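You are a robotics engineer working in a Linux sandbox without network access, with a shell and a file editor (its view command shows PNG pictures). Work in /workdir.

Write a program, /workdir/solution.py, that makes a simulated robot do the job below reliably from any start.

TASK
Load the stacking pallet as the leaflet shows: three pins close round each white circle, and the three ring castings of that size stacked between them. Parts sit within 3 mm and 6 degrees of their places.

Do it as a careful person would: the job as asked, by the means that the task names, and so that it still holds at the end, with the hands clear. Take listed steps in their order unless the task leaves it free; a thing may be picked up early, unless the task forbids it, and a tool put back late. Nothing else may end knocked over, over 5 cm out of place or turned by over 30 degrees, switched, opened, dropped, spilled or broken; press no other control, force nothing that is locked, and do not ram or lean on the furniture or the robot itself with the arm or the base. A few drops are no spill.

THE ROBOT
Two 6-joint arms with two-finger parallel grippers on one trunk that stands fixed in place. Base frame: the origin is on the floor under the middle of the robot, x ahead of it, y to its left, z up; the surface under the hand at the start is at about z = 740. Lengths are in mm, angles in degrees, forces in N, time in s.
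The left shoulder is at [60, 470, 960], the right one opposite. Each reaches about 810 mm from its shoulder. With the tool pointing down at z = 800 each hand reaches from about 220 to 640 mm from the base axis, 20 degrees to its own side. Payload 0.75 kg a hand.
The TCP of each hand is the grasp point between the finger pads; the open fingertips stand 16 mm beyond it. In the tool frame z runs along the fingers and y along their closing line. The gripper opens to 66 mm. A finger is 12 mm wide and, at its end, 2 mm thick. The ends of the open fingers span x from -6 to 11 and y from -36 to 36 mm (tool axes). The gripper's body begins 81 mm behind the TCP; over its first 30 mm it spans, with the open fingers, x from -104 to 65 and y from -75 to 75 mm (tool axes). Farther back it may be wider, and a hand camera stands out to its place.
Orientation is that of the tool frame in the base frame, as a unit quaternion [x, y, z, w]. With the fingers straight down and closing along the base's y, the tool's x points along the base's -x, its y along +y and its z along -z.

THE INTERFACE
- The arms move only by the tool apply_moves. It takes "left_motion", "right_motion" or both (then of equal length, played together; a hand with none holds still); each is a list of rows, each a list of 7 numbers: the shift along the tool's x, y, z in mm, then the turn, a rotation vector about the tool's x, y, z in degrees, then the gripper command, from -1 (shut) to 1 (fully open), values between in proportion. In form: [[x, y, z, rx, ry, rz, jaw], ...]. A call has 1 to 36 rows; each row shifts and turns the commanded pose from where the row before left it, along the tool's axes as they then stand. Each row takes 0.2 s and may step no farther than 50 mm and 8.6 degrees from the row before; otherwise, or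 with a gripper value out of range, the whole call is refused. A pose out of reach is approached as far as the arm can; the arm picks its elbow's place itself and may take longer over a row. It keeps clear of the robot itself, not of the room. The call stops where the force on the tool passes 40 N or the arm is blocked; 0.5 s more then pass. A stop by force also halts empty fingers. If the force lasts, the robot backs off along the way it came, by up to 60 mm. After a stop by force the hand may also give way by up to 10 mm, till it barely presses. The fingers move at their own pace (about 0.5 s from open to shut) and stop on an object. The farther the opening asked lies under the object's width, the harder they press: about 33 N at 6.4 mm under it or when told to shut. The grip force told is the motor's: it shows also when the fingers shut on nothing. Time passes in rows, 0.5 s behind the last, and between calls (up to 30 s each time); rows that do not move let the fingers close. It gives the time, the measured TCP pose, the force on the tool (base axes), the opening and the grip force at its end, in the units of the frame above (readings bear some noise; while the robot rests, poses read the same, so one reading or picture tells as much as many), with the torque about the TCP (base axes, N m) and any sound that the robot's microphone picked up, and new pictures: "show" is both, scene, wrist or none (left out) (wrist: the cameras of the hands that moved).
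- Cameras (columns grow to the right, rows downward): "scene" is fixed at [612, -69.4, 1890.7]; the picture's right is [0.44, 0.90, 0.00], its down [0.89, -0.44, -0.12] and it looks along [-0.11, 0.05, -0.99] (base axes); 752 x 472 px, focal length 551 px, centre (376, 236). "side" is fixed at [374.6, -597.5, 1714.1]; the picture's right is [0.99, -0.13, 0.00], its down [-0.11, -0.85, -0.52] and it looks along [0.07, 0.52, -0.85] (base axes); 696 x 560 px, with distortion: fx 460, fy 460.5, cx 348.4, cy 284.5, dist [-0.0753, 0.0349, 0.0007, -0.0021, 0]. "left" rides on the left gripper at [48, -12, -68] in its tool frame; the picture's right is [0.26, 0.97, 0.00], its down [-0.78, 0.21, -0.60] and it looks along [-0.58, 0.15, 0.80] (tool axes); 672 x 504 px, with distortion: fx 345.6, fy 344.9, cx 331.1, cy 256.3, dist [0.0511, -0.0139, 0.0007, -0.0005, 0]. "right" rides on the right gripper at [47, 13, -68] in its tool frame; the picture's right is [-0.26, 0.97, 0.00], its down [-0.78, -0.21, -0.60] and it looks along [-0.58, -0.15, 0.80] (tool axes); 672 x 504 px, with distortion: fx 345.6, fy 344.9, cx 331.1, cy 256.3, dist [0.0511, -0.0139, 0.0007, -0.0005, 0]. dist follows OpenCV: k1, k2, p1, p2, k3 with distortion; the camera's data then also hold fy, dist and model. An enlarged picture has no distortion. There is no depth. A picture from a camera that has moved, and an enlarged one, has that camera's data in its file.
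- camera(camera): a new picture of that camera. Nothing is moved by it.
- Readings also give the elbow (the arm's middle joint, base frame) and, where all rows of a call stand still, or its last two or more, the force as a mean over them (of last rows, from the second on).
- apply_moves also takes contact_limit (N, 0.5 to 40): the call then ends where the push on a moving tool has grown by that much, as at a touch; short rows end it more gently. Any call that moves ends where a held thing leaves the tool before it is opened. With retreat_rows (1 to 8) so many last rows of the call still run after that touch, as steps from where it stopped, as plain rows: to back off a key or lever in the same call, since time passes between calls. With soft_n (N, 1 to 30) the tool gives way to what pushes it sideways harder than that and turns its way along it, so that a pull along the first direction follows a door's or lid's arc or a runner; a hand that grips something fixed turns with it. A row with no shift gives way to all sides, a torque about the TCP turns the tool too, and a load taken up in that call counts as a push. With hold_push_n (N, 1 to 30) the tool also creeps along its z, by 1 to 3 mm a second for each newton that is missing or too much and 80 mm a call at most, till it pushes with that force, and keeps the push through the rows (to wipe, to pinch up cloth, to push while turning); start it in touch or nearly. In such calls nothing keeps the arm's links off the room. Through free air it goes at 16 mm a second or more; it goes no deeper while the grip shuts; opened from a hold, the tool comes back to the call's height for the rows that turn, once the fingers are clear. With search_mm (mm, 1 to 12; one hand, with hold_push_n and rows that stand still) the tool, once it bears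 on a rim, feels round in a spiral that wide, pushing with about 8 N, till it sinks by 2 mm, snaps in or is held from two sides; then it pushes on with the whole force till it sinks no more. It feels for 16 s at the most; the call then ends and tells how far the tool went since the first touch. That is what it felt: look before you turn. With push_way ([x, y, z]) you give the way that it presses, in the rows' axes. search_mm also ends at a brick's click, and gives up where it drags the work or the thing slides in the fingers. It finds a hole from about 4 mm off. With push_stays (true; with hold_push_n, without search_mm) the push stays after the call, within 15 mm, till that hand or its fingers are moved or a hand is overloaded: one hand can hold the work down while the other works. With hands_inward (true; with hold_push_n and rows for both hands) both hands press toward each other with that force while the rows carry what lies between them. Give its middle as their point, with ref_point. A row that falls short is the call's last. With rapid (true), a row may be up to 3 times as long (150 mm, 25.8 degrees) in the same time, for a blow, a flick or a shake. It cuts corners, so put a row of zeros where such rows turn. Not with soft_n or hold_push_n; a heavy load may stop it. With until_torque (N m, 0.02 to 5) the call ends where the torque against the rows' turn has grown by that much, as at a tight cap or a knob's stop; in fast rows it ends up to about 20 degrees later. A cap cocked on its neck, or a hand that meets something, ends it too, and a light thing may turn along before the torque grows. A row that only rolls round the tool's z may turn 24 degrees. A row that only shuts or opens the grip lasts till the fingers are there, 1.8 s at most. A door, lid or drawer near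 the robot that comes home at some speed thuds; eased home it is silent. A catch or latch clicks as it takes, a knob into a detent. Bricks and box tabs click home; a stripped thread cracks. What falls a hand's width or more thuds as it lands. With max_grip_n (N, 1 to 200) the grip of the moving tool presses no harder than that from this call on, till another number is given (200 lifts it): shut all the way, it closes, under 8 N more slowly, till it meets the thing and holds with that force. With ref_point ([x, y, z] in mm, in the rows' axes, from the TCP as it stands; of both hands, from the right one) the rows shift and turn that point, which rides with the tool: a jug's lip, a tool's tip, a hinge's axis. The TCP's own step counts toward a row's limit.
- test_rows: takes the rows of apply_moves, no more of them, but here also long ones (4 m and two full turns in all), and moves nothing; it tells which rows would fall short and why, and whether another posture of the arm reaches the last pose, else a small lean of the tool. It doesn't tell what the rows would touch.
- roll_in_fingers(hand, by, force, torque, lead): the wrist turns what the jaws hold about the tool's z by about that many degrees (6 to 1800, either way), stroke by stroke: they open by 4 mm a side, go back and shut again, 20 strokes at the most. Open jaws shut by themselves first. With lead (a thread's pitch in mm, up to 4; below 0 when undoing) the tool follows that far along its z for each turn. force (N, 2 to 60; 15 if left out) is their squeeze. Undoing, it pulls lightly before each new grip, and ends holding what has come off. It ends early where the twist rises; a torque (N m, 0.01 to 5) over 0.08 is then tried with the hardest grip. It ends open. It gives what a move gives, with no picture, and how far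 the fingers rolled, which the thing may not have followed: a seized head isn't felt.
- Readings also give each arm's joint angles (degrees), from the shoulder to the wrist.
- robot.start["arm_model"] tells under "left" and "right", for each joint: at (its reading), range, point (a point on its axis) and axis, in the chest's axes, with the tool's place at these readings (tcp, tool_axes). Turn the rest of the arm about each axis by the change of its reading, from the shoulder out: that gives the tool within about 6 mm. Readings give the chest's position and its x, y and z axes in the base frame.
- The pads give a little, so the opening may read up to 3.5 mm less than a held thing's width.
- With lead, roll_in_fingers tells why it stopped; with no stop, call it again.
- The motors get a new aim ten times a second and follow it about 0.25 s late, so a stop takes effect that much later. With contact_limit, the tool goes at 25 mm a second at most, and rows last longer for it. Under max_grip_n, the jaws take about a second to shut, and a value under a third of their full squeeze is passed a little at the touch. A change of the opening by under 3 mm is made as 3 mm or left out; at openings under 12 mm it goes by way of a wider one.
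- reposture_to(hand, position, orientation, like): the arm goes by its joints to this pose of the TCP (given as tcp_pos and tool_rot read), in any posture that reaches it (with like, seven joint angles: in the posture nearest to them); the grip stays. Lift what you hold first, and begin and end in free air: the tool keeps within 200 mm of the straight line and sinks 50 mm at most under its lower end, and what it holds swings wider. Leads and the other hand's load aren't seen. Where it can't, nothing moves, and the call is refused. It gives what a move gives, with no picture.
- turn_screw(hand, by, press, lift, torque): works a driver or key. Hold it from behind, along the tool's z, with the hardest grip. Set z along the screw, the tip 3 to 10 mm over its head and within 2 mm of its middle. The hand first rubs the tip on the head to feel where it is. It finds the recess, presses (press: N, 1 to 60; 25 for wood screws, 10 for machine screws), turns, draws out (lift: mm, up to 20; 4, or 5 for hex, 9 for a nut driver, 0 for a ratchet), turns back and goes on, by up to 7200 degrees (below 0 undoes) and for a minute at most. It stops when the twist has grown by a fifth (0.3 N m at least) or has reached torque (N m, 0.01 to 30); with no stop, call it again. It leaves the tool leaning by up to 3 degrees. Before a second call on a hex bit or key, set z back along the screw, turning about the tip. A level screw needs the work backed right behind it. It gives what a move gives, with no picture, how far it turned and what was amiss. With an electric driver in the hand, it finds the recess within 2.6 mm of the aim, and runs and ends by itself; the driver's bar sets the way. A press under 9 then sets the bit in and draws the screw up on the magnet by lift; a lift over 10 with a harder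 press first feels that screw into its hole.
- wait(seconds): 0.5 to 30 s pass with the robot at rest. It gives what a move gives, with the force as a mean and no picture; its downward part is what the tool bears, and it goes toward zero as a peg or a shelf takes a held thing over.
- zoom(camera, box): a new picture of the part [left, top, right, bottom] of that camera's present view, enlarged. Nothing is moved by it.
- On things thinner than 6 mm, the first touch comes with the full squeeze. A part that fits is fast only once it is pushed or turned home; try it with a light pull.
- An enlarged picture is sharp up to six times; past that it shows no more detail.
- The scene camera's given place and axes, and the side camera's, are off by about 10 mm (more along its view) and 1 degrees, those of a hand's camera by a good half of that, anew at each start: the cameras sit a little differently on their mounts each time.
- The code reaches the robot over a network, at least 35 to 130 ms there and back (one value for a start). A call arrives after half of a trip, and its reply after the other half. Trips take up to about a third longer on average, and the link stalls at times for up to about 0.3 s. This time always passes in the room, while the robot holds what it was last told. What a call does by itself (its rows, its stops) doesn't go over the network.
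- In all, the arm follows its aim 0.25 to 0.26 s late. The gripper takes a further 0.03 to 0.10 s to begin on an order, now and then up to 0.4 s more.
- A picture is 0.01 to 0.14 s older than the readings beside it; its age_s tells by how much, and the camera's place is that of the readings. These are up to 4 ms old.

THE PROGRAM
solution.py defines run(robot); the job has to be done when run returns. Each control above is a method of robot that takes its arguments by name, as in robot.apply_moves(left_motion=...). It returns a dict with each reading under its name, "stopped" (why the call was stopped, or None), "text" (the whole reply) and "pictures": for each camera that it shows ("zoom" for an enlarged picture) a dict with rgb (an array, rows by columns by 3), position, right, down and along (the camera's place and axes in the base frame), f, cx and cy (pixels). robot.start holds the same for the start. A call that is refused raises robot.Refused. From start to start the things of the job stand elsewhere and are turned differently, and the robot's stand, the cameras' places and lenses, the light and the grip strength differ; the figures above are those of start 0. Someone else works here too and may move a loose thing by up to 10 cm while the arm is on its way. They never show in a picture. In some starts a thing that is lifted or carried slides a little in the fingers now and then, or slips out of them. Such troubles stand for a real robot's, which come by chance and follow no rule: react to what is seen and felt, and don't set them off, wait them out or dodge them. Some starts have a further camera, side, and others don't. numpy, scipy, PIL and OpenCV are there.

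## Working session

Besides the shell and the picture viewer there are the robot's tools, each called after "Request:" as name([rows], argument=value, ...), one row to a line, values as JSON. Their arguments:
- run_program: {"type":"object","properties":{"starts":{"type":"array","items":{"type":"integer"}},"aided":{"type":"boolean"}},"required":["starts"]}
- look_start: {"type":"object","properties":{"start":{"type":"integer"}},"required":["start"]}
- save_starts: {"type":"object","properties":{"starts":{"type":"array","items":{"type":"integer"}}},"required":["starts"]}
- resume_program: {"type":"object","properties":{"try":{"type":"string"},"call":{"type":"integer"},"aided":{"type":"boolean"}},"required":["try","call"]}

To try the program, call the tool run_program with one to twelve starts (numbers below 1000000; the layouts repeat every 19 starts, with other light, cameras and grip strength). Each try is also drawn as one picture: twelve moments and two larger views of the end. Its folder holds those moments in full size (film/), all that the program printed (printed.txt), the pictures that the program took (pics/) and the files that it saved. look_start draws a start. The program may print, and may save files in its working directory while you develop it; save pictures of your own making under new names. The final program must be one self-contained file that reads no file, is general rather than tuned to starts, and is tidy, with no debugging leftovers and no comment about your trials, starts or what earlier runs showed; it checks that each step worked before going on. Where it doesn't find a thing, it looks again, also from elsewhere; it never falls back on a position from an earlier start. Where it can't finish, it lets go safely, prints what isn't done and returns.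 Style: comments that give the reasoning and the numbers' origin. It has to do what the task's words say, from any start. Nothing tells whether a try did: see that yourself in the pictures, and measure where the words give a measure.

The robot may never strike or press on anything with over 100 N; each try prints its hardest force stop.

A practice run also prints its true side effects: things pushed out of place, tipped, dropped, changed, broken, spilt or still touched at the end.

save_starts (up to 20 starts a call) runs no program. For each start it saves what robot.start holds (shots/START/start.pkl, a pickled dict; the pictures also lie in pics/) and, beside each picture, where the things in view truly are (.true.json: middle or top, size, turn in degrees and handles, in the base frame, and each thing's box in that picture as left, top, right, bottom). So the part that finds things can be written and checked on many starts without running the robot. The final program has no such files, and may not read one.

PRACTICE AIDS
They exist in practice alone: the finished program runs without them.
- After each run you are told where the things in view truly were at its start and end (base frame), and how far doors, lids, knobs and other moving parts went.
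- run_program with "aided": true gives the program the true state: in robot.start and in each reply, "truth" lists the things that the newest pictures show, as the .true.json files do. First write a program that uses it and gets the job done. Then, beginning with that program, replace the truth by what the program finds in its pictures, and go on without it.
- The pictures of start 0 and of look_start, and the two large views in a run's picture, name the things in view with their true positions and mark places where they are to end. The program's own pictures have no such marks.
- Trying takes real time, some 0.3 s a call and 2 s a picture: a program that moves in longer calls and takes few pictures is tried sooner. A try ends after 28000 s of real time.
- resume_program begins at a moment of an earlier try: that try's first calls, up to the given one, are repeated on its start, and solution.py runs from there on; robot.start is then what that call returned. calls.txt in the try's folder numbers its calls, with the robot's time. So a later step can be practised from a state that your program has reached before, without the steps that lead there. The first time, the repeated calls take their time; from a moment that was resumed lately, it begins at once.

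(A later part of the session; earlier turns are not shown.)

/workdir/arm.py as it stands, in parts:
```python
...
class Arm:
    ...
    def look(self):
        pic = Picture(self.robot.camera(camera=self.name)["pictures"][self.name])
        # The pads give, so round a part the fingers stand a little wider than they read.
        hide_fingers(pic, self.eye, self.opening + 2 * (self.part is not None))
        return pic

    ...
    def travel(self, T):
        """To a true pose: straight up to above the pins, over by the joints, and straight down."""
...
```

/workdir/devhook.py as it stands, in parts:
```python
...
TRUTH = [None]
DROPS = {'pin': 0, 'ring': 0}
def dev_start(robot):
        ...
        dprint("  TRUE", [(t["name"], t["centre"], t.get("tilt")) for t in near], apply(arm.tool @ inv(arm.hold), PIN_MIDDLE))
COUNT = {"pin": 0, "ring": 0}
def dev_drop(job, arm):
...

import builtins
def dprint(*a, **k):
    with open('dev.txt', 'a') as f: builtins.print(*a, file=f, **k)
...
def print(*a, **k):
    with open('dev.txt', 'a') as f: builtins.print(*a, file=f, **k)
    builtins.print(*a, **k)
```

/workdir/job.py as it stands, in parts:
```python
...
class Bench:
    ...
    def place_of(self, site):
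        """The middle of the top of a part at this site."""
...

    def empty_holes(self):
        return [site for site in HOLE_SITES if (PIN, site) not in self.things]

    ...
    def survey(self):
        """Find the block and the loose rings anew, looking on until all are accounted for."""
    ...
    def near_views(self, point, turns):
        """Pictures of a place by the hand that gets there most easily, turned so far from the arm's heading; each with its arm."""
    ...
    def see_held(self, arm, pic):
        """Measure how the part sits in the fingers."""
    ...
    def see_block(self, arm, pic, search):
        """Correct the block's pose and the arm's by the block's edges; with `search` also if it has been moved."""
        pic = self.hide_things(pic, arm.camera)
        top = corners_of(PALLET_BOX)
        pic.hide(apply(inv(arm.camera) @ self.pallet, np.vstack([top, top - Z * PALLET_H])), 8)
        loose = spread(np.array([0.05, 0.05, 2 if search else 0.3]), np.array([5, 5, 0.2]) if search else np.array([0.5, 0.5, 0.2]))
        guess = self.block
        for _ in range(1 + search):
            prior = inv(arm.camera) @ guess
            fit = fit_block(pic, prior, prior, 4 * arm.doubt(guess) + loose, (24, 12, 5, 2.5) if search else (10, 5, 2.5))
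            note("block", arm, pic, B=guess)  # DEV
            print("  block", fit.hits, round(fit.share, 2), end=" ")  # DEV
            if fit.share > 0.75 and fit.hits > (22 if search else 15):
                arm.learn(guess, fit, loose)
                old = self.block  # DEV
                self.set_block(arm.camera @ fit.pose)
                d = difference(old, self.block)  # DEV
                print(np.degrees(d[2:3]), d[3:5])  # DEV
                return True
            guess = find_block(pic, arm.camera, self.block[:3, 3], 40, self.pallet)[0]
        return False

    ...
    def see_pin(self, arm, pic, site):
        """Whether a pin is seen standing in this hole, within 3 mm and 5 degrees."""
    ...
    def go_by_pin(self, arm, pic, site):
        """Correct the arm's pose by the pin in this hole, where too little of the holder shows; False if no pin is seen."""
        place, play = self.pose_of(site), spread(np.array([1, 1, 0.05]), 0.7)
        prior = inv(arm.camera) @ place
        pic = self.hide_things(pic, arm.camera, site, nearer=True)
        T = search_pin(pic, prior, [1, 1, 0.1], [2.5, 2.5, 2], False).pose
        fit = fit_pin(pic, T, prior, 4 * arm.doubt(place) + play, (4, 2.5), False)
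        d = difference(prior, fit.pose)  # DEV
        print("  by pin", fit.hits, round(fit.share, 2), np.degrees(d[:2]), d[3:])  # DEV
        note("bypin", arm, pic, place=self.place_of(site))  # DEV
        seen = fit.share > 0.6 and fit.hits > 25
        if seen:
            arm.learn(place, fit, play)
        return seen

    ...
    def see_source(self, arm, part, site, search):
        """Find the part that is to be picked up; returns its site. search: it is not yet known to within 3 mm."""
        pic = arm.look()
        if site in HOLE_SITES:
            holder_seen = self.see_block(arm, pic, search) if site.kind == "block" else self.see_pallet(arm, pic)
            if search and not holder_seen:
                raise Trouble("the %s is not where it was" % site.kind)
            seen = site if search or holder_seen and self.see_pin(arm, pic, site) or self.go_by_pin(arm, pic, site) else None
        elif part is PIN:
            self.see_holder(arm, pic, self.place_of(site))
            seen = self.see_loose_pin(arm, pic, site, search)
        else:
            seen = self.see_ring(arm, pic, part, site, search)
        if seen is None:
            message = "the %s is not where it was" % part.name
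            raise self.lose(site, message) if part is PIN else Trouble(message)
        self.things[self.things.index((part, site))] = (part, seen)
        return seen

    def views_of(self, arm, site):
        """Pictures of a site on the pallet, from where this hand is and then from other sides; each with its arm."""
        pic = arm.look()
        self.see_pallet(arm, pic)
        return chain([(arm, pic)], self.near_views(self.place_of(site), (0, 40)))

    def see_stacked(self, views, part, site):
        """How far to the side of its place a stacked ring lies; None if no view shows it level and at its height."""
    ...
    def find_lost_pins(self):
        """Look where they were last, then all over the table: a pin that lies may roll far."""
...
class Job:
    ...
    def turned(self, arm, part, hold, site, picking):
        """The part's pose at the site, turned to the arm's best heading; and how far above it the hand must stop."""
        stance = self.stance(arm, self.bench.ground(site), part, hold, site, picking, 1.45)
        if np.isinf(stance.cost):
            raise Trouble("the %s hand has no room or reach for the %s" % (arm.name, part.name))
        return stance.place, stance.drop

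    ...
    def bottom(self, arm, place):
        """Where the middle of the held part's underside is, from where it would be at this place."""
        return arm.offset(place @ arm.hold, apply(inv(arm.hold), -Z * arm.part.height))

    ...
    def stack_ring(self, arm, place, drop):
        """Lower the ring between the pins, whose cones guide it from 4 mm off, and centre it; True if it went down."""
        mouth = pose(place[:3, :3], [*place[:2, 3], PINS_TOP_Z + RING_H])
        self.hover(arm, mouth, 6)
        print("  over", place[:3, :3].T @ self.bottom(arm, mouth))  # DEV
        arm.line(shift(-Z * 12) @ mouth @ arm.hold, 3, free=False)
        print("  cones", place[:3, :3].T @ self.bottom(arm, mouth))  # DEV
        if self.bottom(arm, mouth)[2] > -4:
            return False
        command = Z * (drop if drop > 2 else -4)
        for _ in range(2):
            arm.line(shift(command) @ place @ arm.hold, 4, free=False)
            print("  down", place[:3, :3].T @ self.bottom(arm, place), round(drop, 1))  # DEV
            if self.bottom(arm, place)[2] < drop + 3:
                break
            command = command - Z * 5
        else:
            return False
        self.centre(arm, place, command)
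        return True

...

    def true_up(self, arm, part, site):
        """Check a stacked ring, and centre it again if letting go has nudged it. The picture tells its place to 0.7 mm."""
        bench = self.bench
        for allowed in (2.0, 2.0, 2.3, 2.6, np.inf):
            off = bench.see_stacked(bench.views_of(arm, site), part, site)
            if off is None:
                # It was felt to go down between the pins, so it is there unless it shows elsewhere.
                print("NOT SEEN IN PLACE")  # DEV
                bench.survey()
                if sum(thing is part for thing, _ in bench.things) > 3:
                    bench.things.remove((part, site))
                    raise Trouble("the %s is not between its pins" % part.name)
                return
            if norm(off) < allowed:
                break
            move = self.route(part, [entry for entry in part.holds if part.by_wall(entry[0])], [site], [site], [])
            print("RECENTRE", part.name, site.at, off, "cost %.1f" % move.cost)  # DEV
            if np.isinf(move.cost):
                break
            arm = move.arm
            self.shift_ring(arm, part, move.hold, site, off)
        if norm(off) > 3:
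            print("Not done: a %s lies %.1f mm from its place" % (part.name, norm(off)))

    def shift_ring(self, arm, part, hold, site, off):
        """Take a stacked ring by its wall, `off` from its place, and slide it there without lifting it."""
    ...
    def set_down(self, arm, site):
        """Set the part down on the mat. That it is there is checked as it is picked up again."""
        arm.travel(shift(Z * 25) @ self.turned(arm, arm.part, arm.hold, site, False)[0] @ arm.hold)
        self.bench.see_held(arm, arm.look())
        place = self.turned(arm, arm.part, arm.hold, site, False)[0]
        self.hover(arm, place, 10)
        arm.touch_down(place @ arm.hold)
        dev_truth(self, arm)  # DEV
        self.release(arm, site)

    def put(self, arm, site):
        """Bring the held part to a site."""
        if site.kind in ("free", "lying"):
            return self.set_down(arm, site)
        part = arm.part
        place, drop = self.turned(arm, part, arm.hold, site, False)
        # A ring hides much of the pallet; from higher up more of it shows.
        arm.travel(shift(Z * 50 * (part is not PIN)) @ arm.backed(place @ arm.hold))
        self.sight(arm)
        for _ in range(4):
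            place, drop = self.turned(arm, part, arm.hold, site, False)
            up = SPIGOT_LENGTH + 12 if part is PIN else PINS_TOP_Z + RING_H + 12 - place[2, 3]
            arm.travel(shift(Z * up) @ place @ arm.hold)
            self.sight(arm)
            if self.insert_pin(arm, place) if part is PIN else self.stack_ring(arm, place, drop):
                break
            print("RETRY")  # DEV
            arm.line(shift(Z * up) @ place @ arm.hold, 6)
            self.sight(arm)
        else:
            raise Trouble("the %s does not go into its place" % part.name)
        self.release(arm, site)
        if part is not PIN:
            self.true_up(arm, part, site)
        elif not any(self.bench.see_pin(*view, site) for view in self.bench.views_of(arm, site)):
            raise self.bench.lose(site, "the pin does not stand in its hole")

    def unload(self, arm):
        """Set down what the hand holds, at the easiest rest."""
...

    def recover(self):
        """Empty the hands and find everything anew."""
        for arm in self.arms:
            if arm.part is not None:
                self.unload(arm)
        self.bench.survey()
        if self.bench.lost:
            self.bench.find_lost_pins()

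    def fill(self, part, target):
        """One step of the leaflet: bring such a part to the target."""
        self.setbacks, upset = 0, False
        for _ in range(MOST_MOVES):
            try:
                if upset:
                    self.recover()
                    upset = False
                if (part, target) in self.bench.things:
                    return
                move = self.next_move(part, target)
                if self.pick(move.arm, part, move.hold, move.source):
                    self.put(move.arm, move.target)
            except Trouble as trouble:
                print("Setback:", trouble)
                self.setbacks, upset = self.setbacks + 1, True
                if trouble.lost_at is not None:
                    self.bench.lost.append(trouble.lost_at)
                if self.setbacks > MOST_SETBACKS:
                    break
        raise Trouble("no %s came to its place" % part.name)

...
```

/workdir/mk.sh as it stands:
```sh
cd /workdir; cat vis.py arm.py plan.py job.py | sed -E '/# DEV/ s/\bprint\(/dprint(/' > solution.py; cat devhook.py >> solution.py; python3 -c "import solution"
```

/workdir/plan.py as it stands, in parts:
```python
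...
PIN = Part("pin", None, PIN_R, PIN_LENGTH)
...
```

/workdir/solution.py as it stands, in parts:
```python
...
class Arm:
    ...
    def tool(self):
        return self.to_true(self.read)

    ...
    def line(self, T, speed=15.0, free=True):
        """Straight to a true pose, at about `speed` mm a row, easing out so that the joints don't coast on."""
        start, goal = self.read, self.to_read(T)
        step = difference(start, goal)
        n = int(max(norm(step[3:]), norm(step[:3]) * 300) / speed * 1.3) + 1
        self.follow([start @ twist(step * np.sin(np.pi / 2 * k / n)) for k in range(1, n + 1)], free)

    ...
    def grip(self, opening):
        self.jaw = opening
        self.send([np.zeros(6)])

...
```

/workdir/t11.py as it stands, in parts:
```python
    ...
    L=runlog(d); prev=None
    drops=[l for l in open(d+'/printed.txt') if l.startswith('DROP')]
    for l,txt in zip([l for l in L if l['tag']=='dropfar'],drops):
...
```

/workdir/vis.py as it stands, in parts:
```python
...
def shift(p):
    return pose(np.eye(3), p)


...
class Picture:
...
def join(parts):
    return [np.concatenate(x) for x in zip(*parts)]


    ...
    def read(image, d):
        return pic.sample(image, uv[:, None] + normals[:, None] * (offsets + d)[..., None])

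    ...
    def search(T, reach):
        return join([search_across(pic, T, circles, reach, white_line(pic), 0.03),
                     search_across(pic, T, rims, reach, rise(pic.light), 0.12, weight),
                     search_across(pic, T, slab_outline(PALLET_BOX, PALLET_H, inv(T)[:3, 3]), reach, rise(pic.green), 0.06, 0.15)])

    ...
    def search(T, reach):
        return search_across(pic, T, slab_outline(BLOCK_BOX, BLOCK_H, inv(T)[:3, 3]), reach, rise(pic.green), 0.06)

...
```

```bash
cd /workdir && grep -n -B8 -A3 "block is not" runs/027_start21/dev.txt | cut -c1-200 | head -120
```

```text
1-first left 0.97 (258, np.float64(0.92))
2-first right 1.0 (326, np.float64(0.89))
3-  camera scene 817 0.98
4-  survey 0.85 [(0, 594.0, 402.0), (0, 361.0, -448.0), (0, 355.0, 228.0), (1, 494.0, 233.0), (1, 622.0, -417.0), (2, 535.0, -311.0), (2, 709.0, 388.0), (2, 727.0, 293.0), (1, 357.0, 376.0)]
5-plan pin 0 cost 2.8 right tilt 24 depth 26 block 8 -> pallet 12
6:  block 18 0.82   block 3 0.1 Setback: the block is not where it was
7-  survey 0.85 [(0, 594.0, 402.0), (0, 361.0, -448.0), (0, 355.0, 228.0), (1, 494.0, 233.0), (1, 622.0, -417.0), (1, 357.0, 376.0), (2, 709.0, 388.0), (2, 535.0, -311.0), (2, 727.0, 293.0)]
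8-plan pin 0 cost 2.8 right tilt 24 depth 26 block 8 -> pallet 12
9:  block 17 0.85   block 2 0.08 Setback: the block is not where it was
10-  survey 0.85 [(0, 594.0, 402.0), (0, 361.0, -448.0), (0, 355.0, 228.0), (1, 494.0, 233.0), (1, 622.0, -417.0), (1, 357.0, 376.0), (2, 709.0, 388.0), (2, 535.0, -311.0), (2, 727.0, 293.0)]
11-plan pin 0 cost 3.2 right tilt 24 depth 26 block 6 -> pallet 12
12:  block 22 0.79   block 4 0.15 Setback: the block is not where it was
13-  survey 0.85 [(0, 594.0, 402.0), (0, 361.0, -448.0), (0, 355.0, 227.0), (1, 494.0, 233.0), (1, 622.0, -417.0), (1, 357.0, 376.0), (2, 709.0, 388.0), (2, 535.0, -311.0), (2, 727.0, 293.0)]
14-plan pin 0 cost 3.5 right tilt 24 depth 26 block 8 -> pallet 12
15:  block 21 0.91   block 2 0.08 Setback: the block is not where it was
16-  survey 0.85 [(0, 594.0, 402.0), (0, 361.0, -448.0), (0, 355.0, 227.0), (1, 622.0, -417.0), (1, 494.0, 233.0), (1, 357.0, 376.0), (2, 709.0, 388.0), (2, 535.0, -311.0), (2, 727.0, 293.0)]
17-plan pin 0 cost 3.5 right tilt 30 depth 26 block 7 -> pallet 12
18:  block 22 0.73   block 4 0.16 Setback: the block is not where it was
19-  survey 0.85 [(0, 594.0, 402.0), (0, 361.0, -448.0), (0, 355.0, 228.0), (1, 622.0, -417.0), (1, 494.0, 233.0), (1, 357.0, 376.0), (2, 709.0, 388.0), (2, 535.0, -311.0), (2, 727.0, 293.0)]
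20-plan pin 0 cost 3.8 right tilt 24 depth 26 block 6 -> pallet 12
21-  block 34 0.97 [0.9] [-2.1 -0.5]
```

```bash
cd /workdir && grep -n -B45 -A50 "slipped out" runs/027_start28/dev.txt | cut -c1-200 | head -130
```

```text
217-  ring 62 1.0 [0. 0.] [-0.  0. -0.]
218-  grip at [-1.9 -0.5  0.1]
219-  lifted 14.1 [-0.   1.6 21.7]
220-  held 44 1.0 [-0.  -0.2] [0.5 0.3 0.4] 
221-  held 42 0.95 [0.1 0.1] [-0. -0. -0.] 
222-  pallet False 70 0.95 [-0.1  0.1 -0.1] [0.2 0.2 0.4]
223-  held 36 0.82 [ 0.  -0.1] [ 0.  0. -0.] 
224-  pallet False 47 0.87 [ 0.  -0.   0.1] [ 0.3 -0.   0. ]
225-  over [-0.1  0.9  4.8]
226-  cones [ 2.7 -0.2 -8.8]
227-  down [ 2.9 -0.9  0.4] 0.0
228-  centre [ 1.8 -0.9  0.5]
229-  centre [ 0.6 -0.4  0.6]
230-  let go [ 0.4 -0.5  0.6] [-3.2  2.6 -4. ]
231-  sprang [-0.2  0.1  0.3]
232-  pallet False 57 0.84 [-0. -0. -0.] [-0.   0.1  0.4]
233-  placed 48 0.84 [-0.  0.] [ 0.6 -0.3 -0.2]
234-plan medium ring (1, 0) cost 4.8 right tilt 24 depth 9 free [ 641.7 -387.9  756. ] -> stack [1 0]
235-  ring 117 1.0 [-0.  -0.1] [-0.5  0.8 -0.1]
236-  ring 104 1.0 [-0.  0.] [ 0.1 -0.   0. ]
237-  grip at [-0.6 -0.9  0.5]
238-  lifted 13.6 [-1.4  0.6 27. ]
239-  held 82 0.96 [-0.  -0.1] [0.7 0.4 0.2] 
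240-  held 65 0.76 [ 0.2 -0.3] [ 0.2 -0.2 -0.2] 
241-  pallet True 144 0.89 [-0.   0.1  0. ] [-0.   0.3 -0.3]
242-  held 64 0.76 [-0.  0.] [-0.1  0.1  0. ] 
243-  pallet False 107 0.9 [ 0.2 -0.   0. ] [0.5 0.3 0.3]
244-  over [-1.1 -1.2  4.8]
245-  cones [ 2.2 -0.1 -8.4]
246-  down [ 2.6  1.3 14. ] 10.0
247-  down [ 2.2 -0.   8.1] 10.0
248-  centre [1.1 0.9 5.4]
249-  centre [1.  0.9 5.4]
250-  centre [ 0.2 -0.4  5.3]
251-  let go [0.4 0.  5.3] [-0.1 -3.7  5. ]
252-  sprang [-0.4  0.8  2.9]
253-  pallet True 106 0.74 [-0.  -0.1 -0. ] [-0.1 -0.1  0.1]
254-  placed 67 0.86 [-0.  -0.3] [ 1.3 -1.  -0.3]
255-RECENTRE medium ring (1, 0) [ 1.3 -1.  -0. ] cost 9.2
256-  pallet True 104 0.79 [0.  0.1 0.2] [-0.2  0.2 -0.3]
257-  pallet False 90 0.93 [-0. -0. -0.] [-0.4  0.5  0.2]
258-  placed 67 0.88 [-0.2 -0.1] [ 1.4 -0.1 -0.2]
259-  grip at [-0.   0.7 13.3]
260-  centre [6.2 1.  4.5]
261-CUT left stopped in row 3 (left hand): the held thing left the tool; the commanded pose is now the  [] 0.0 [499.3 -18.3 804.8]
262:Setback: the medium ring slipped out of the left hand
263-  survey 0.81 [(1, 531.0, 243.0), (1, 344.0, 388.0), (2, 710.0, 418.0), (2, 656.0, 292.0), (2, 534.0, -342.0)]
264-  camera side 432 0.52
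265-  survey 0.81 [(1, 531.0, 243.0), (1, 344.0, 388.0), (2, 710.0, 418.0), (2, 656.0, 292.0), (2, 534.0, -342.0)]
266-  survey 0.81 [(1, 531.0, 243.0), (1, 344.0, 388.0), (2, 710.0, 418.0), (2, 656.0, 292.0), (2, 534.0, -342.0)]
267-  survey 0.81 [(1, 531.0, 243.0), (1, 344.0, 388.0), (2, 710.0, 418.0), (2, 656.0, 292.0), (2, 534.0, -342.0)]
268-  survey 0.81 [(1, 531.0, 243.0), (1, 344.0, 388.0), (2, 710.0, 418.0), (2, 656.0, 292.0), (2, 534.0, -342.0)]
269-  survey 0.81 [(1, 531.0, 243.0), (1, 344.0, 388.0), (2, 710.0, 418.0), (2, 656.0, 292.0), (2, 534.0, -342.0)]
270-  survey 0.81 [(1, 531.0, 243.0), (1, 344.0, 388.0), (2, 710.0, 418.0), (2, 656.0, 292.0), (2, 534.0, -342.0)]
271-  survey 0.81 [(1, 531.0, 243.0), (1, 344.0, 388.0), (2, 710.0, 418.0), (2, 656.0, 292.0), (2, 534.0, -342.0)]
272-plan medium ring (1, 0) cost 4.8 left tilt 24 depth 9 free [531.  242.7 756. ] -> stack [1 0]
273-  ring 116 1.0 [-0.1 -0. ] [ 0.6  0.2 -0.1]
274-  ring 96 1.0 [ 0. -0.] [-0. -0.  0.]
275-  grip at [-1.2 -0.3  0. ]
276-  lifted 13.4 [-1.   2.7 25.1]
277-  held 66 0.88 [-0.2 -0.2] [-0.2 -0.6  0.3] 
278-  held 66 0.88 [0.2 0.1] [ 0.1  0.1 -0.3] 
279-  pallet False 79 0.66 [ 0.1 -0.2  0.1] [ 0.5  0.4 -1.2]
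280-  held 59 0.79 [ 0.1 -0. ] [-0.1 -0.   0. ] 
281-  pallet False 76 0.72 [ 0.2 -0.   0.1] [-0.4  0.6  0.4]
282-  over [-0.3 -0.2  4.4]
283-  cones [ -1.   -1.1 -11.9]
284-  down [ 0.2 -1.2 16.1] 10.9
285-  down [ 2.3 -0.6 16.3] 10.9
286-RETRY
287-  held 59 0.79 [-0.2 -0. ] [-0. -0.  0.] 
288-  pallet False 71 0.7 [ 0. -0. -0.] [ 0.5  0.2 -0.1]
289-  held 62 0.83 [ 0.1 -0.1] [ 0.  0. -0.] 
290-  pallet False 77 0.7 [-0.  0.  0.] [ 0.  -0.1  0. ]
291-  over [0.9 0.4 5.1]
292-  cones [ 0.8  1.4 -9.5]
293-  down [ 1.2  1.2 16.1] 10.9
294-  down [ 1.9  1.4 16.2] 10.9
295-RETRY
296-  held 56 0.75 [-0.1  0. ] [-0. -0. -0.] 
297-  pallet False 68 0.67 [0. 0. 0.] [0.3 0.3 0. ]
298-  held 58 0.78 [ 0.1 -0. ] [ 0.  0. -0.] 
299-  pallet False 82 0.75 [ 0.  -0.1 -0.1] [-0.4 -0.6  0.2]
300-  over [-0.2 -0.9  6.3]
301-  cones [ -2.9  -0.8 -16.1]
302-  down [ 0.1 -0.1 15.7] 10.8
303-  down [ 3.2  1.3 16. ] 10.8
304-RETRY
305-  held 55 0.73 [ 0.  -0.2] [ 0.  -0.   0.1] 
306-  pallet False 69 0.71 [-0.  0. -0.] [ 0.1  0.3 -0. ]
307-  held 60 0.8 [-0.  -0.1] [-0.  -0.   0.1] 
308-  pallet False 74 0.69 [ 0.1 -0.   0.1] [-0.  -0.1 -0.1]
309-  over [-0.4 -0.2  4.2]
310-  cones [ 0.7 -0.2 -9.5]
311-  down [ 1.5 -0.3 16. ] 10.7
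312-  down [ 3.4  0.7 16.4] 10.7
```

```bash
cd /workdir && grep -n -m1 -B30 -A25 "STRAIN" runs/027_start29/dev.txt | cut -c1-220; cat t3.py
```

```text
475-  held 43 0.61 [ 0.1 -0. ] [-0. -0.  0.] 
476-  pallet False 30 0.62 [ 0.  0. -0.] [ 0.1  0.3 -0.1]
477-  over [-0.6 -1.   4.5]
478-  cones [  0.3  -1.  -11.9]
479-  down [ 1.3 -0.9  3.7] 2.2
480-  centre [ 0.4 -0.2  3.1]
481-  let go [0.3 0.2 3.1] [-1.1 -0.6  2.2]
482-  sprang [0.1 0.  0.5]
483-  pallet False 59 0.63 [ 0. -0. -0.] [ 0.2 -0.1 -0.3]
484-  placed 68 0.96 [ 0.2 -0.2] [-1.5 -0.6 -0.6]
485-RECENTRE small ring (2, 1) [-1.5 -0.6 -0. ] cost 1.1
486-  pallet False 69 0.64 [ 0.1 -0.1  0.1] [0.1 0.4 0.7]
487-  pallet True 40 0.85 [ 0.  0. -0.] [-0.4  0.1 -0.3]
488-  placed 64 0.91 [ 0.2 -0.4] [-1.6  0.2 -0.7]
489-  grip at [-0.1 -0.1  4.2]
490-  centre [2.6 0.7 0.1]
491-  centre [2.9 0.5 0.2]
492-  centre [0.6 0.8 0. ]
493-  centre [0.1 0.6 0. ]
494-  let go [-0.5  0.3  0. ] [-0.8 -4.8 -4. ]
495-  sprang [ 1.  -0.2  0.8]
496-  pallet False 53 0.61 [ 0.   0.1 -0. ] [ 0.4 -0.  -0.2]
497-  placed 68 0.94 [ 0.3 -0.2] [-1.   0.4 -0.7]
498-plan small ring (2, 2) cost 8.1 left tilt 48 depth 9 free [768.3 322.2 756. ] -> free [ 330. -100.  756.]
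499-  ring 117 1.0 [-0.  -0.1] [-1.3  0.1 -0.1]
500-  ring 107 0.96 [-0. -0.] [-0.  -0.1  0. ]
501-  grip at [1.1 3.  1.1]
502-  lifted 59.4 [ 0.6  1.4 27.7]
503-  held 89 0.96 [ 0.2 -0.4] [0.9 0.  0.5] 
504-  held 85 0.91 [-0.1  0.4] [ 0.2  0.  -0.4] 
505:STRAIN left 2.072372634543853 [ -64.7   57.7   77.   174.     3.  -176.2] [335.1 -89.1 772.3]
506-STRAIN left 1.7726535825659462 [ -68.1   58.2   76.  -108.4    1.   109.3] [335.1 -89.1 772.3]
507-CUT left None ['left hand out of reach, approached as far as the arm can: row 1 (row 1: joint 4, 6 at its end (1 is at the shoulder); short by 11.0 mm and 4.0 degrees)'] 59.4 [284.3 -94.9 763. ]
508-Setback: the left arm was stopped on its way
509-unload free [ 330. -100.  756.]
510-STRAIN left 1.6152914251841828 [-68.2  55.8  77.1  -5.    4.5   4.9] [283.3 -94.9 874.3]
511-CUT left None ['left hand out of reach, approached as far as the arm can: row 2 (row 2: joint 4, 6 at its end (1 is at the shoulder); short by 28.0 mm and 5.0 degrees)'] 59.4 [323.4 -86.5 774.3]
512-Setback: the left arm was stopped on its way
513-unload free [380. -50. 756.]
514-STRAIN left 1.6120635236625391 [-64.6  55.4  76.   -4.4   4.5   4.5] [322.5 -86.5 873.4]
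515-CUT left None ['left hand out of reach, approached as far as the arm can: row 2 (row 2: joint 4, 6 at its end (1 is at the shoulder); short by 18.0 mm and 4.0 degrees)'] 59.4 [355.8 -81.1 792.4]
516-Setback: the left arm was stopped on its way
517-unload free [ 330. -100.  756.]
518-STRAIN left 1.5991685891709777 [-61.6  54.4  74.7  -6.4   4.8   6.3] [355.  -81.2 872.2]
519-CUT left None ['left hand out of reach, approached as far as the arm can: row 1 (row 1: joint 4, 6 at its end (1 is at the shoulder); short by 9.0 mm and 2.0 degrees)'] 59.4 [371.6 -77.7 799.4]
520-Setback: the left arm was stopped on its way
521-unload free [ 330. -100.  756.]
522-STRAIN left 1.630895035300057 [-60.3  54.4  74.1  -5.2   4.1   5.4] [370.9 -77.8 871.5]
523-CUT left None ['left hand out of reach, approached as far as the arm can: row 2 (row 2: joint 4, 6 at its end (1 is at the shoulder); short by 25.0 mm and 4.0 degrees)'] 59.4 [398.4 -72.  814.3]
524-Setback: the left arm was stopped on its way
525-unload free [ 330. -100.  756.]
526-STRAIN left 1.630992298186058 [-57.9  53.8  72.8  -5.3   4.1   5. ] [397.8 -72.2 870.3]
527-CUT left None ['left hand out of reach, approached as far as the arm can: row 1 (row 1: joint 4, 6 at its end (1 is at the shoulder); short by 9.0 mm and 2.0 degrees)'] 59.4 [416.  -67.9 823.5]
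528-Setback: the left arm was stopped on its way
529-unload free [380. -50. 756.]
530-STRAIN left 1.67714931425079 [-56.5  53.9  72.   -2.7   3.1   2.6] [415.6 -68.  870.4]
import sys; from dev import *
L=runlog(sys.argv[1]); tag=sys.argv[2]; idx=[int(x) for x in sys.argv[3].split(',')]
S=[l for l in L if l['tag']==tag]
ims=[]
for i in idx:
    l=S[i]; p=getpic(l); ims.append(showfit(p,s=1) if l.get('last') is not None else canvas(p,1))
cv2.imwrite('v/a.png',tile(ims,int(sys.argv[4]) if len(sys.argv)>4 else 3))
print(len(S))
```

```bash
cd /workdir && for f in runs/0{1[5-9],2[0-7]}_start*/printed.txt; do grep -H -B1 "slipped out" $f | grep -v "^--" | sed -E 's/stopped in row [0-9]+ \((left|right) hand\): //; s/the commanded pose is now the//; s/runs\///; s/\/printed.txt//' | cut -c1-170; done 2>/dev/null | head -90; ls runs | wc -l
```

```text
017_start0-CUT right the held thing left the tool;  measured one [] 0.0 [ 637.8 -379.9  865. ]
017_start0:TROUBLE the medium ring slipped out of the right hand
017_start0-CUT left the held thing left the tool;  measured one [] 0.0 [694.5 391.  784.5]
017_start0:TROUBLE the small ring slipped out of the left hand
018_start17-CUT right the held thing left the tool;  measured one [] 0.0 [ 385.4 -208.4  830.9]
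018_start17:TROUBLE the pin slipped out of the right hand
018_start17-CUT left the held thing left the tool;  measured one [] 0.0 [465.6  -2.2 903.2]
018_start17:TROUBLE the pin slipped out of the left hand
021_start1-FAKE DROP pin [557.2  10.1 901. ]
021_start1:Trouble: the pin slipped out of the left hand
021_start1-FAKE DROP pin [531.3   0.2 903.9]
021_start1:Trouble: the pin slipped out of the left hand
021_start1-FAKE DROP pin [ 474.  -184.9  905. ]
021_start1:Trouble: the pin slipped out of the right hand
021_start3-FAKE DROP pin [ 345.7 -246.3  902.9]
021_start3:Trouble: the pin slipped out of the right hand
021_start3-FAKE DROP pin [339.   79.3 828.3]
021_start3:Trouble: the pin slipped out of the left hand
021_start3-FAKE DROP pin [492.2 -66.4 903.6]
021_start3:Trouble: the pin slipped out of the left hand
021_start3-CUT right the held thing left the tool;  measured one [] 0.0 [ 422.9 -336.5  834.2]
021_start3:Trouble: the pin slipped out of the right hand
021_start4-FAKE DROP pin [559.1  24.2 903.9]
021_start4:Trouble: the pin slipped out of the left hand
021_start4-FAKE DROP pin [ 495.3 -213.8  906. ]
021_start4:Trouble: the pin slipped out of the right hand
021_start4-FAKE DROP pin [532.5   2.1 909.6]
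021_start4:Trouble: the pin slipped out of the left hand
021_start7-FAKE DROP pin [ 458.7 -328.4  903.4]
021_start7:Trouble: the pin slipped out of the right hand
021_start7-FAKE DROP pin [ 476.2 -335.4  848.7]
021_start7:Trouble: the pin slipped out of the right hand
021_start7-FAKE DROP pin [540.7 -47.7 903. ]
021_start7:Trouble: the pin slipped out of the left hand
022_start10-CUT left the held thing left the tool;  measured one [] 0.0 [758.2 322.1 874.5]
022_start10:Setback: the small ring slipped out of the left hand
022_start16-CUT left the held thing left the tool;  measured one [] 0.0 [402.2 188.4 791.9]
022_start16:Setback: the large ring slipped out of the left hand
022_start16-CUT right the held thing left the tool;  measured one [] 0.0 [ 615.9 -281.5  836.3]
022_start16:Setback: the small ring slipped out of the right hand
022_start17-CUT right the held thing left the tool;  measured one [] 0.0 [ 429.  -427.9  835.3]
022_start17:Setback: the large ring slipped out of the right hand
022_start18-CUT left the held thing left the tool;  measured one [] 0.0 [313.9 -21.2 785. ]
022_start18:Setback: the large ring slipped out of the left hand
024_start14-CUT left the held thing left the tool;  measured one [] 0.0 [394.2 337.  793.3]
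024_start14:Setback: the medium ring slipped out of the left hand
024_start18-CUT right the held thing left the tool;  measured one [] 0.0 [404.7 -21.6 784.3]
024_start18:Setback: the small ring slipped out of the right hand
024_start3-CUT right the held thing left the tool;  measured one [] 0.0 [ 601.5 -500.3  864.1]
024_start3:Setback: the medium ring slipped out of the right hand
024_start3-CUT right the held thing left the tool;  measured one [] 0.0 [ 642.7 -342.5  864.3]
024_start3:Setback: the small ring slipped out of the right hand
024_start3-CUT right the held thing left the tool;  measured one [] 0.0 [341.8 -70.4 782.9]
024_start3:Setback: the small ring slipped out of the right hand
024_start8-CUT left the held thing left the tool;  measured one [] 0.0 [460.3   4.8 862.7]
024_start8:Setback: the pin slipped out of the left hand
024_start8-CUT right the held thing left the tool;  measured one [] 0.0 [375.4  37.5 869.1]
024_start8:Setback: the medium ring slipped out of the right hand
025_start8-CUT left the held thing left the tool;   [] 0.0 [335.2  20.5 877.1]
025_start8:Setback: the large ring slipped out of the left hand
026_start26-CUT left the held thing left the tool;   [] 0.0 [315.6 -57.1 873.1]
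026_start26:Setback: the large ring slipped out of the left hand
026_start26-RECENTRE large ring (0, 2) [-0.1  0.9 -0. ] cost 0.1
026_start26:Setback: the medium ring slipped out of the right hand
027_start28-CUT left the held thing left the tool;   [] 0.0 [499.3 -18.3 804.8]
027_start28:Setback: the medium ring slipped out of the left hand
86
```

```bash
cd /workdir && cat t23.py; cat dev.py; python3 t3.py runs/027_start21 block 0,4,8,10 2
```

```text
import re,glob,sys,numpy as np
np.set_printoptions(precision=2,suppress=True,linewidth=200)
def nums(l): return [float(x) for x in re.findall(r'-?\d+\.?\d*',l)]
held=[];pre=[];post=[]
for f in sorted(glob.glob('runs/02[2-9]_*/dev.txt')):
    L=open(f).read().split('\n'); pin=False; stage=0
    for l in L:
        if l.startswith('plan'): pin=l.split()[1]=='pin'; stage=0; pl=l
        if not pin: continue
        if l.startswith('  lifted') or l.startswith('  grip at'): stage=max(stage,1)
        if l.startswith('  home'): stage=3
        if l.startswith('  pin '):
            (pre if stage==0 else post).append(nums(l))
            if nums(l)[1]<0.6: print(f[5:-8],'pre' if stage==0 else 'post',pl[:70],l)
        if l.startswith('  held'):
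            held.append(nums(l))
            if nums(l)[1]<0.62 and '026_start22' not in f: print(f[5:-8],pl[:70],l)
for n,a in (('held',held),('pre',pre),('post',post)):
    a=np.array(a); print(n,len(a),'share pct',np.percentile(a[:,1],[0,1,5,25,50,90]),'mean',a.mean(0),'sd',a.std(0))
import json,cv2,numpy as np,pickle,glob,time
from scipy.spatial.transform import Rotation
np.set_printoptions(precision=2,suppress=True,linewidth=200)
def load(path):
    p=json.load(open(path[:-4]+'.json'))
    for k in ('position','right','down','along','dist'):
        if k in p: p[k]=np.array(p[k],float)
    p['rgb']=cv2.imread(path)[:,:,::-1].copy()
    return p
def canvas(pic,s=2,gamma=0.8):
    return cv2.resize((255*(pic.rgb[:,:,::-1]/255.)**gamma).astype(np.uint8),None,fx=s,fy=s,interpolation=cv2.INTER_CUBIC)
def draw(pic,uv,col=(0,0,255),im=None,s=2):
    if im is None: im=canvas(pic,s)
    for u in np.atleast_2d(uv):
        if np.all(np.abs(u)<5000): cv2.circle(im,tuple(np.round(((u+.5)*s-.5)*8).astype(int)),8,col,-1,cv2.LINE_AA,3)
    return im
def showfit(pic,s=2,im=None):
    T,m,r=pic.last
    if im is None:
        im=canvas(pic,s)
        cv2.drawContours(im,cv2.findContours(cv2.resize(pic.free,None,fx=s,fy=s,interpolation=cv2.INTER_NEAREST),cv2.RETR_LIST,cv2.CHAIN_APPROX_SIMPLE)[0],-1,(255,128,0),1)
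    uv=pic.project(m[0]@T[:3,:3].T+T[:3,3]); good=(m[3]>0)&(np.abs(r)<1.2)
    draw(pic,uv[~good],(0,0,255),im,s); draw(pic,uv[good],(0,255,255),im,s); draw(pic,m[1][(m[3]>0)&~good],(255,0,255),im,s)
    return im
def tile(ims,cols):
    h=max(i.shape[0] for i in ims); w=max(i.shape[1] for i in ims)
    ims=[np.pad(i,((0,h-i.shape[0]),(0,w-i.shape[1]),(0,0))) for i in ims]
    while len(ims)%cols: ims.append(ims[0]*0)
    return np.vstack([np.hstack(ims[i:i+cols]) for i in range(0,len(ims),cols)])
def truth(i):
    T={}
    for f in glob.glob(f'/workdir/shots/{i}/pics/*.true.json'):
        for t in json.load(open(f))['things']: T[(t['name'],tuple(t['centre']))]=t
    return list(T.values())
def runlog(d):
    import os
    L=pickle.load(open(d+'/log.pkl','rb'))
    if os.path.exists(d+'/keys.pkl'): K=pickle.load(open(d+'/keys.pkl','rb'))
    else:
        K={int(cv2.imread(f)[::7,::7].astype(np.int64).sum()):f for f in glob.glob(d+'/pics/*.png')}; pickle.dump(K,open(d+'/keys.pkl','wb'))
    for l in L:
        if 'key' in l: l['file']=K.get(l['key'])
    return L
def getpic(l,hide=True):
    import vis
    p=vis.Picture(load(l['file']))
    if l.get('last') is not None: p.last=l['last']
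    if hide and 'eye' in l: vis.hide_fingers(p,l['eye'],l['opening'])
    return p
28
```

View /workdir/v/a.png

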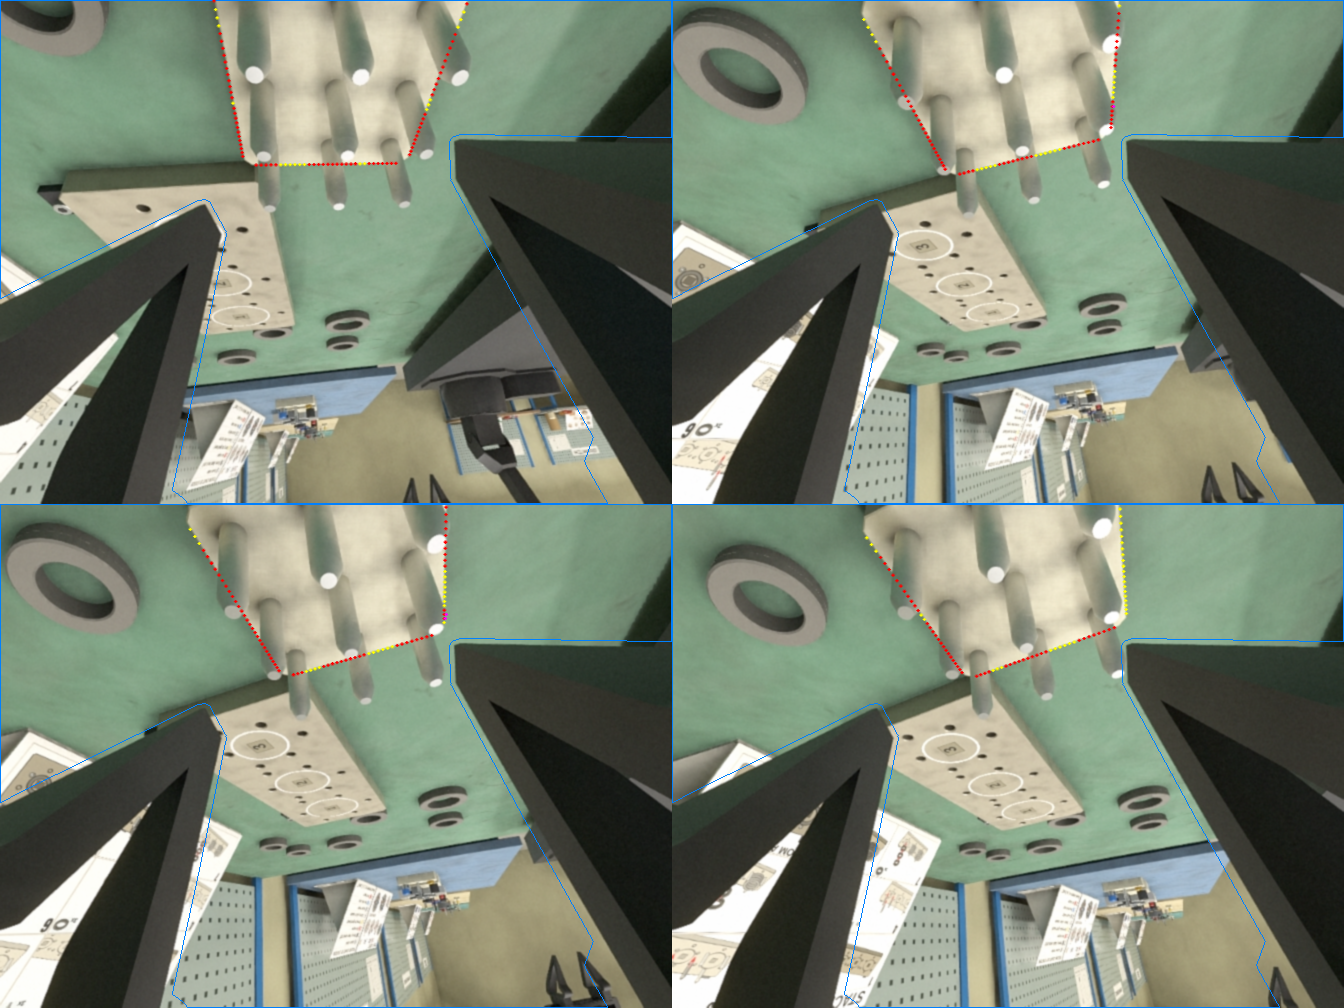

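```bash
cd /workdir && head -8 runs/026_start21/dev.txt | cut -c1-150; cat > t27.py <<'E'
import re,glob,numpy as np
np.set_printoptions(precision=2,suppress=True,linewidth=200)
def nums(l): return [float(x) for x in re.findall(r'-?\d+\.?\d*',l)]
for run in ('024','025','026','027'):
    first=[];second=[]
    for f in sorted(glob.glob(f'runs/{run}_*/dev.txt')):
        L=open(f).read().split('\n')
        for i,l in enumerate(L):
            if l.startswith('plan pin') and ' block ' in l:
                a=nums(L[i+1]); first.append(a[:2])
                if L[i+2].startswith('  block'): second.append(nums(L[i+2])[:2])
    first=np.array(first); second=np.array(second)
    print(run,len(first),np.percentile(first[:,0],[0,1,5,25,50]),np.percentile(first[:,1],[0,1,5,25,50]),len(second),np.percentile(second[:,0],[0,1,5,25,50]))
# pin offset before picking against the hold measured after
rows=[]
for f in sorted(glob.glob('runs/02[4-7]_*/dev.txt')):
    L=open(f).read().split('\n')
    for i,l in enumerate(L):
        if l.startswith('plan pin') and ' block ' in l.split('->')[0]:
            seg=[]
            for m in L[i+1:i+9]:
                if m.startswith('plan'): break
                seg.append(m)
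            txt='\n'.join(seg)
            p=re.search(r'  pin (.*)',txt); g=re.search(r'grip at(.*)',txt); h=re.search(r'  held(.*)',txt); b=re.search(r'by pin(.*)',txt)
            if g and h:
                rows.append((f[5:-8],nums(p.group(1)) if p else None,nums(b.group(1)) if b else None,nums(g.group(1)),nums(h.group(1))))
P=np.array([r[1] for r in rows if r[1] and not r[2]]); H=np.array([r[4] for r in rows if r[1] and not r[2]])
print(len(P),'pin offs pct',np.percentile(np.hypot(P[:,4],P[:,5]),[50,75,90,95,99,100]))
print('held x pct',np.percentile(abs(H[:,4]),[50,75,90,95,99,100]))
for lo,hi in ((0,.5),(.5,1),(1,1.5),(1.5,2),(2,3)):
    k=(np.hypot(P[:,4],P[:,5])>=lo)&(np.hypot(P[:,4],P[:,5])<hi)
    if k.any(): print(lo,hi,k.sum(),'held x rms',np.sqrt(np.mean(H[k,4]**2)),'max',abs(H[k,4]).max())
B=np.array([r[2] for r in rows if r[2]]); H=np.array([r[4] for r in rows if r[2]])
print(len(B),'by pin: held x',np.percentile(abs(H[:,4]),[50,75,90,95,99,100]), 'offs', np.percentile(np.hypot(B[:,4],B[:,5]),[50,75,90,95,99,100]), 'share',np.percentile(B[:,1],[0,5,50]))
E
python3 t27.py
```

```text
first left 0.97 (351, np.float64(0.93))
first right 1.0 (378, np.float64(0.85))
  camera scene 817 0.98
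  survey 0.85 [(0, 594.0, 402.0), (0, 361.0, -448.0), (0, 355.0, 228.0), (1, 622.0, -417.0), (1, 494.0, 233.0), (2, 709.0, 388.0), (2, 727.0, 293.0), 
plan pin 0 cost 2.8 right tilt 24 depth 26 block 5 -> pallet 12
  block 40 0.87 [1.1] [-1.3  2.5]
  block 19 1.0 [0.1] [-0.1 -0. ]
  pin 58 0.83 [0.2 0. ] [ 0.  -0.5 -0.9]
024 109 [25.   26.08 29.   41.   50.  ] [0.74 0.8  0.92 0.97 0.98] 108 [10.   10.07 12.   24.75 34.5 ]
025 72 [26.   27.42 34.2  46.75 53.  ] [0.86 0.87 0.94 0.97 0.99] 72 [ 9.   9.  13.1 24.  34.5]
026 72 [26.   26.71 31.65 45.   52.  ] [0.79 0.85 0.92 0.98 1.  ] 72 [ 6.    7.42 13.1  24.75 32.5 ]
027 81 [16.  16.8 20.  33.  43. ] [0.73 0.78 0.84 0.96 1.  ] 72 [ 7.    7.   12.55 20.   29.  ]
280 pin offs pct [0.82 1.13 1.44 1.68 2.3  2.64]
held x pct [0.4 0.8 1.1 1.3 2.  3.3]
0 0.5 72 held x rms 0.6438814590693953 max 1.9
0.5 1 113 held x rms 0.7297714516760819 max 3.3
1 1.5 70 held x rms 0.689202437604511 max 2.0
1.5 2 20 held x rms 0.714142842854285 max 1.3
2 3 5 held x rms 0.9154233993076647 max 1.3
44 by pin: held x [0.4  0.9  1.1  1.2  1.63 1.8 ] offs [2.09 3.33 4.19 5.96 8.81 9.2 ] share [0.77 0.79 0.87]
```

```bash
cd /workdir && cp job.py old/job_027.py && python3 - <<'E'
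s=open('job.py').read()
def rep(a,b):
    global s
    assert s.count(a)==1,(s.count(a),a)
    s=s.replace(a,b)
rep("""            if fit.share > 0.75 and fit.hits > (22 if search else 15):""","""            if fit.share > 0.7 and fit.hits > 14:""")
rep("""            seen = site if search or holder_seen and self.see_pin(arm, pic, site) or self.go_by_pin(arm, pic, site) else None
""","""            seen = site if search or self.go_by_pin(arm, pic, site) or holder_seen and self.see_pin(arm, pic, site) else None
""")
rep('''        """Correct the arm's pose by the pin in this hole, where too little of the holder shows; False if no pin is seen."""''',
    '''        """Correct the arm's pose by the pin in this hole, as little of its holder shows from near by; False if no pin is seen."""''')
rep("""        arm.travel(shift(Z * 25) @ self.turned(arm, arm.part, arm.hold, site, False)[0] @ arm.hold)
        self.bench.see_held(arm, arm.look())
        place = self.turned(arm, arm.part, arm.hold, site, False)[0]
""","""        place = self.turned(arm, arm.part, arm.hold, site, False)[0]
        arm.travel(shift(Z * 25) @ place @ arm.hold)
        self.bench.see_held(arm, arm.look())
""")
rep('''    def true_up(self, arm, part, site):
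''','''    def true_up(self, views, part, site):
''')
rep("""            off = bench.see_stacked(bench.views_of(arm, site), part, site)
""","""            off = bench.see_stacked(views, part, site)
""")
rep("""                if sum(thing is part for thing, _ in bench.things) > 3:
""","""                if bench.count(part) > 3:
""")
rep("""            arm = move.arm
            self.shift_ring(arm, part, move.hold, site, off)
""","""            self.shift_ring(move.arm, part, move.hold, site, off)
            views = bench.views_of(move.arm, site)
""")
rep("""            self.true_up(arm, part, site)
""","""            self.true_up(self.bench.views_of(arm, site), part, site)
""")
rep('''    def recover(self):
        """Empty the hands and find everything anew."""
        for arm in self.arms:
            if arm.part is not None:
                self.unload(arm)
        self.bench.survey()
        if self.bench.lost:
            self.bench.find_lost_pins()
''','''    def recover(self, part, target):
        """Empty the hands and find everything anew."""
        bench = self.bench
        for arm in self.arms:
            if arm.part is not None:
                self.unload(arm)
        bench.survey()
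        if bench.lost:
            bench.find_lost_pins()
        # A ring that is nowhere on the mat may have slipped out over the pins and fallen between them.
        if part is not PIN and bench.count(part) < 3 and (part, target) not in bench.things:
            if bench.see_stacked(bench.near_views(bench.place_of(target), (0, 40, -40)), part, target) is not None:
                print("GUESS in the stack")  # DEV
                bench.things.append((part, target))
                self.true_up(bench.near_views(bench.place_of(target), (0, 40, -40)), part, target)
''')
rep("""                    self.recover()
""","""                    self.recover(part, target)
""")
rep('''    def empty_holes(self):
''','''    def count(self, part):
        return sum(thing is part for thing, _ in self.things)

    def empty_holes(self):
''')
open('job.py','w').write(s)
E
sh mk.sh; grep -n "" runs/027_start28/calls.txt | sed -n '1,3p'; grep -n "left the tool" runs/027_start28/calls.txt | head
```

```text
1:1 0.9 s reposture_to
2:2 8.3 s apply_moves
3:3 9.1 s reposture_to
```

```bash
cd /workdir && python3 - <<'E'
s=open('job.py').read()
a="""        if self.bottom(arm, mouth)[2] > -4:
            return False
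"""
assert s.count(a)==1
s=s.replace(a,a+"        dev_drop2(self, arm)  # DEV\n")
open('job.py','w').write(s)
s=open('devhook.py').read()
s=s.replace("DROPS = {'pin': 0, 'ring': 0}","DROPS = {'pin': 0, 'ring': 0, 'stack': 0}").replace('COUNT = {"pin": 0, "ring": 0}','COUNT = {"pin": 0, "ring": 0, "stack": 0}')
s=s.replace("\nimport builtins","""def dev_drop2(job, arm):
    if COUNT['stack'] >= DROPS['stack'] or RNG.random() > 0.3: return
    COUNT['stack'] += 1
    print("FAKE DROP in stack", arm.part.name, arm.tool[:3, 3])
    part, arm.part = arm.part, None
    arm.grip(min(arm.opening + 8, 66)); arm.line(shift(Z * 40) @ arm.tool, 8); arm.part = part; arm.grip(0)

import builtins""")
open('devhook.py','w').write(s)
E
sh mk.sh; sed -i "s/^DROPS = .*/DROPS = {'pin': 2, 'ring': 2, 'stack': 1}/" solution.py; grep -n "^DROPS" solution.py
```

```text
2226:DROPS = {'pin': 2, 'ring': 2, 'stack': 1}
```

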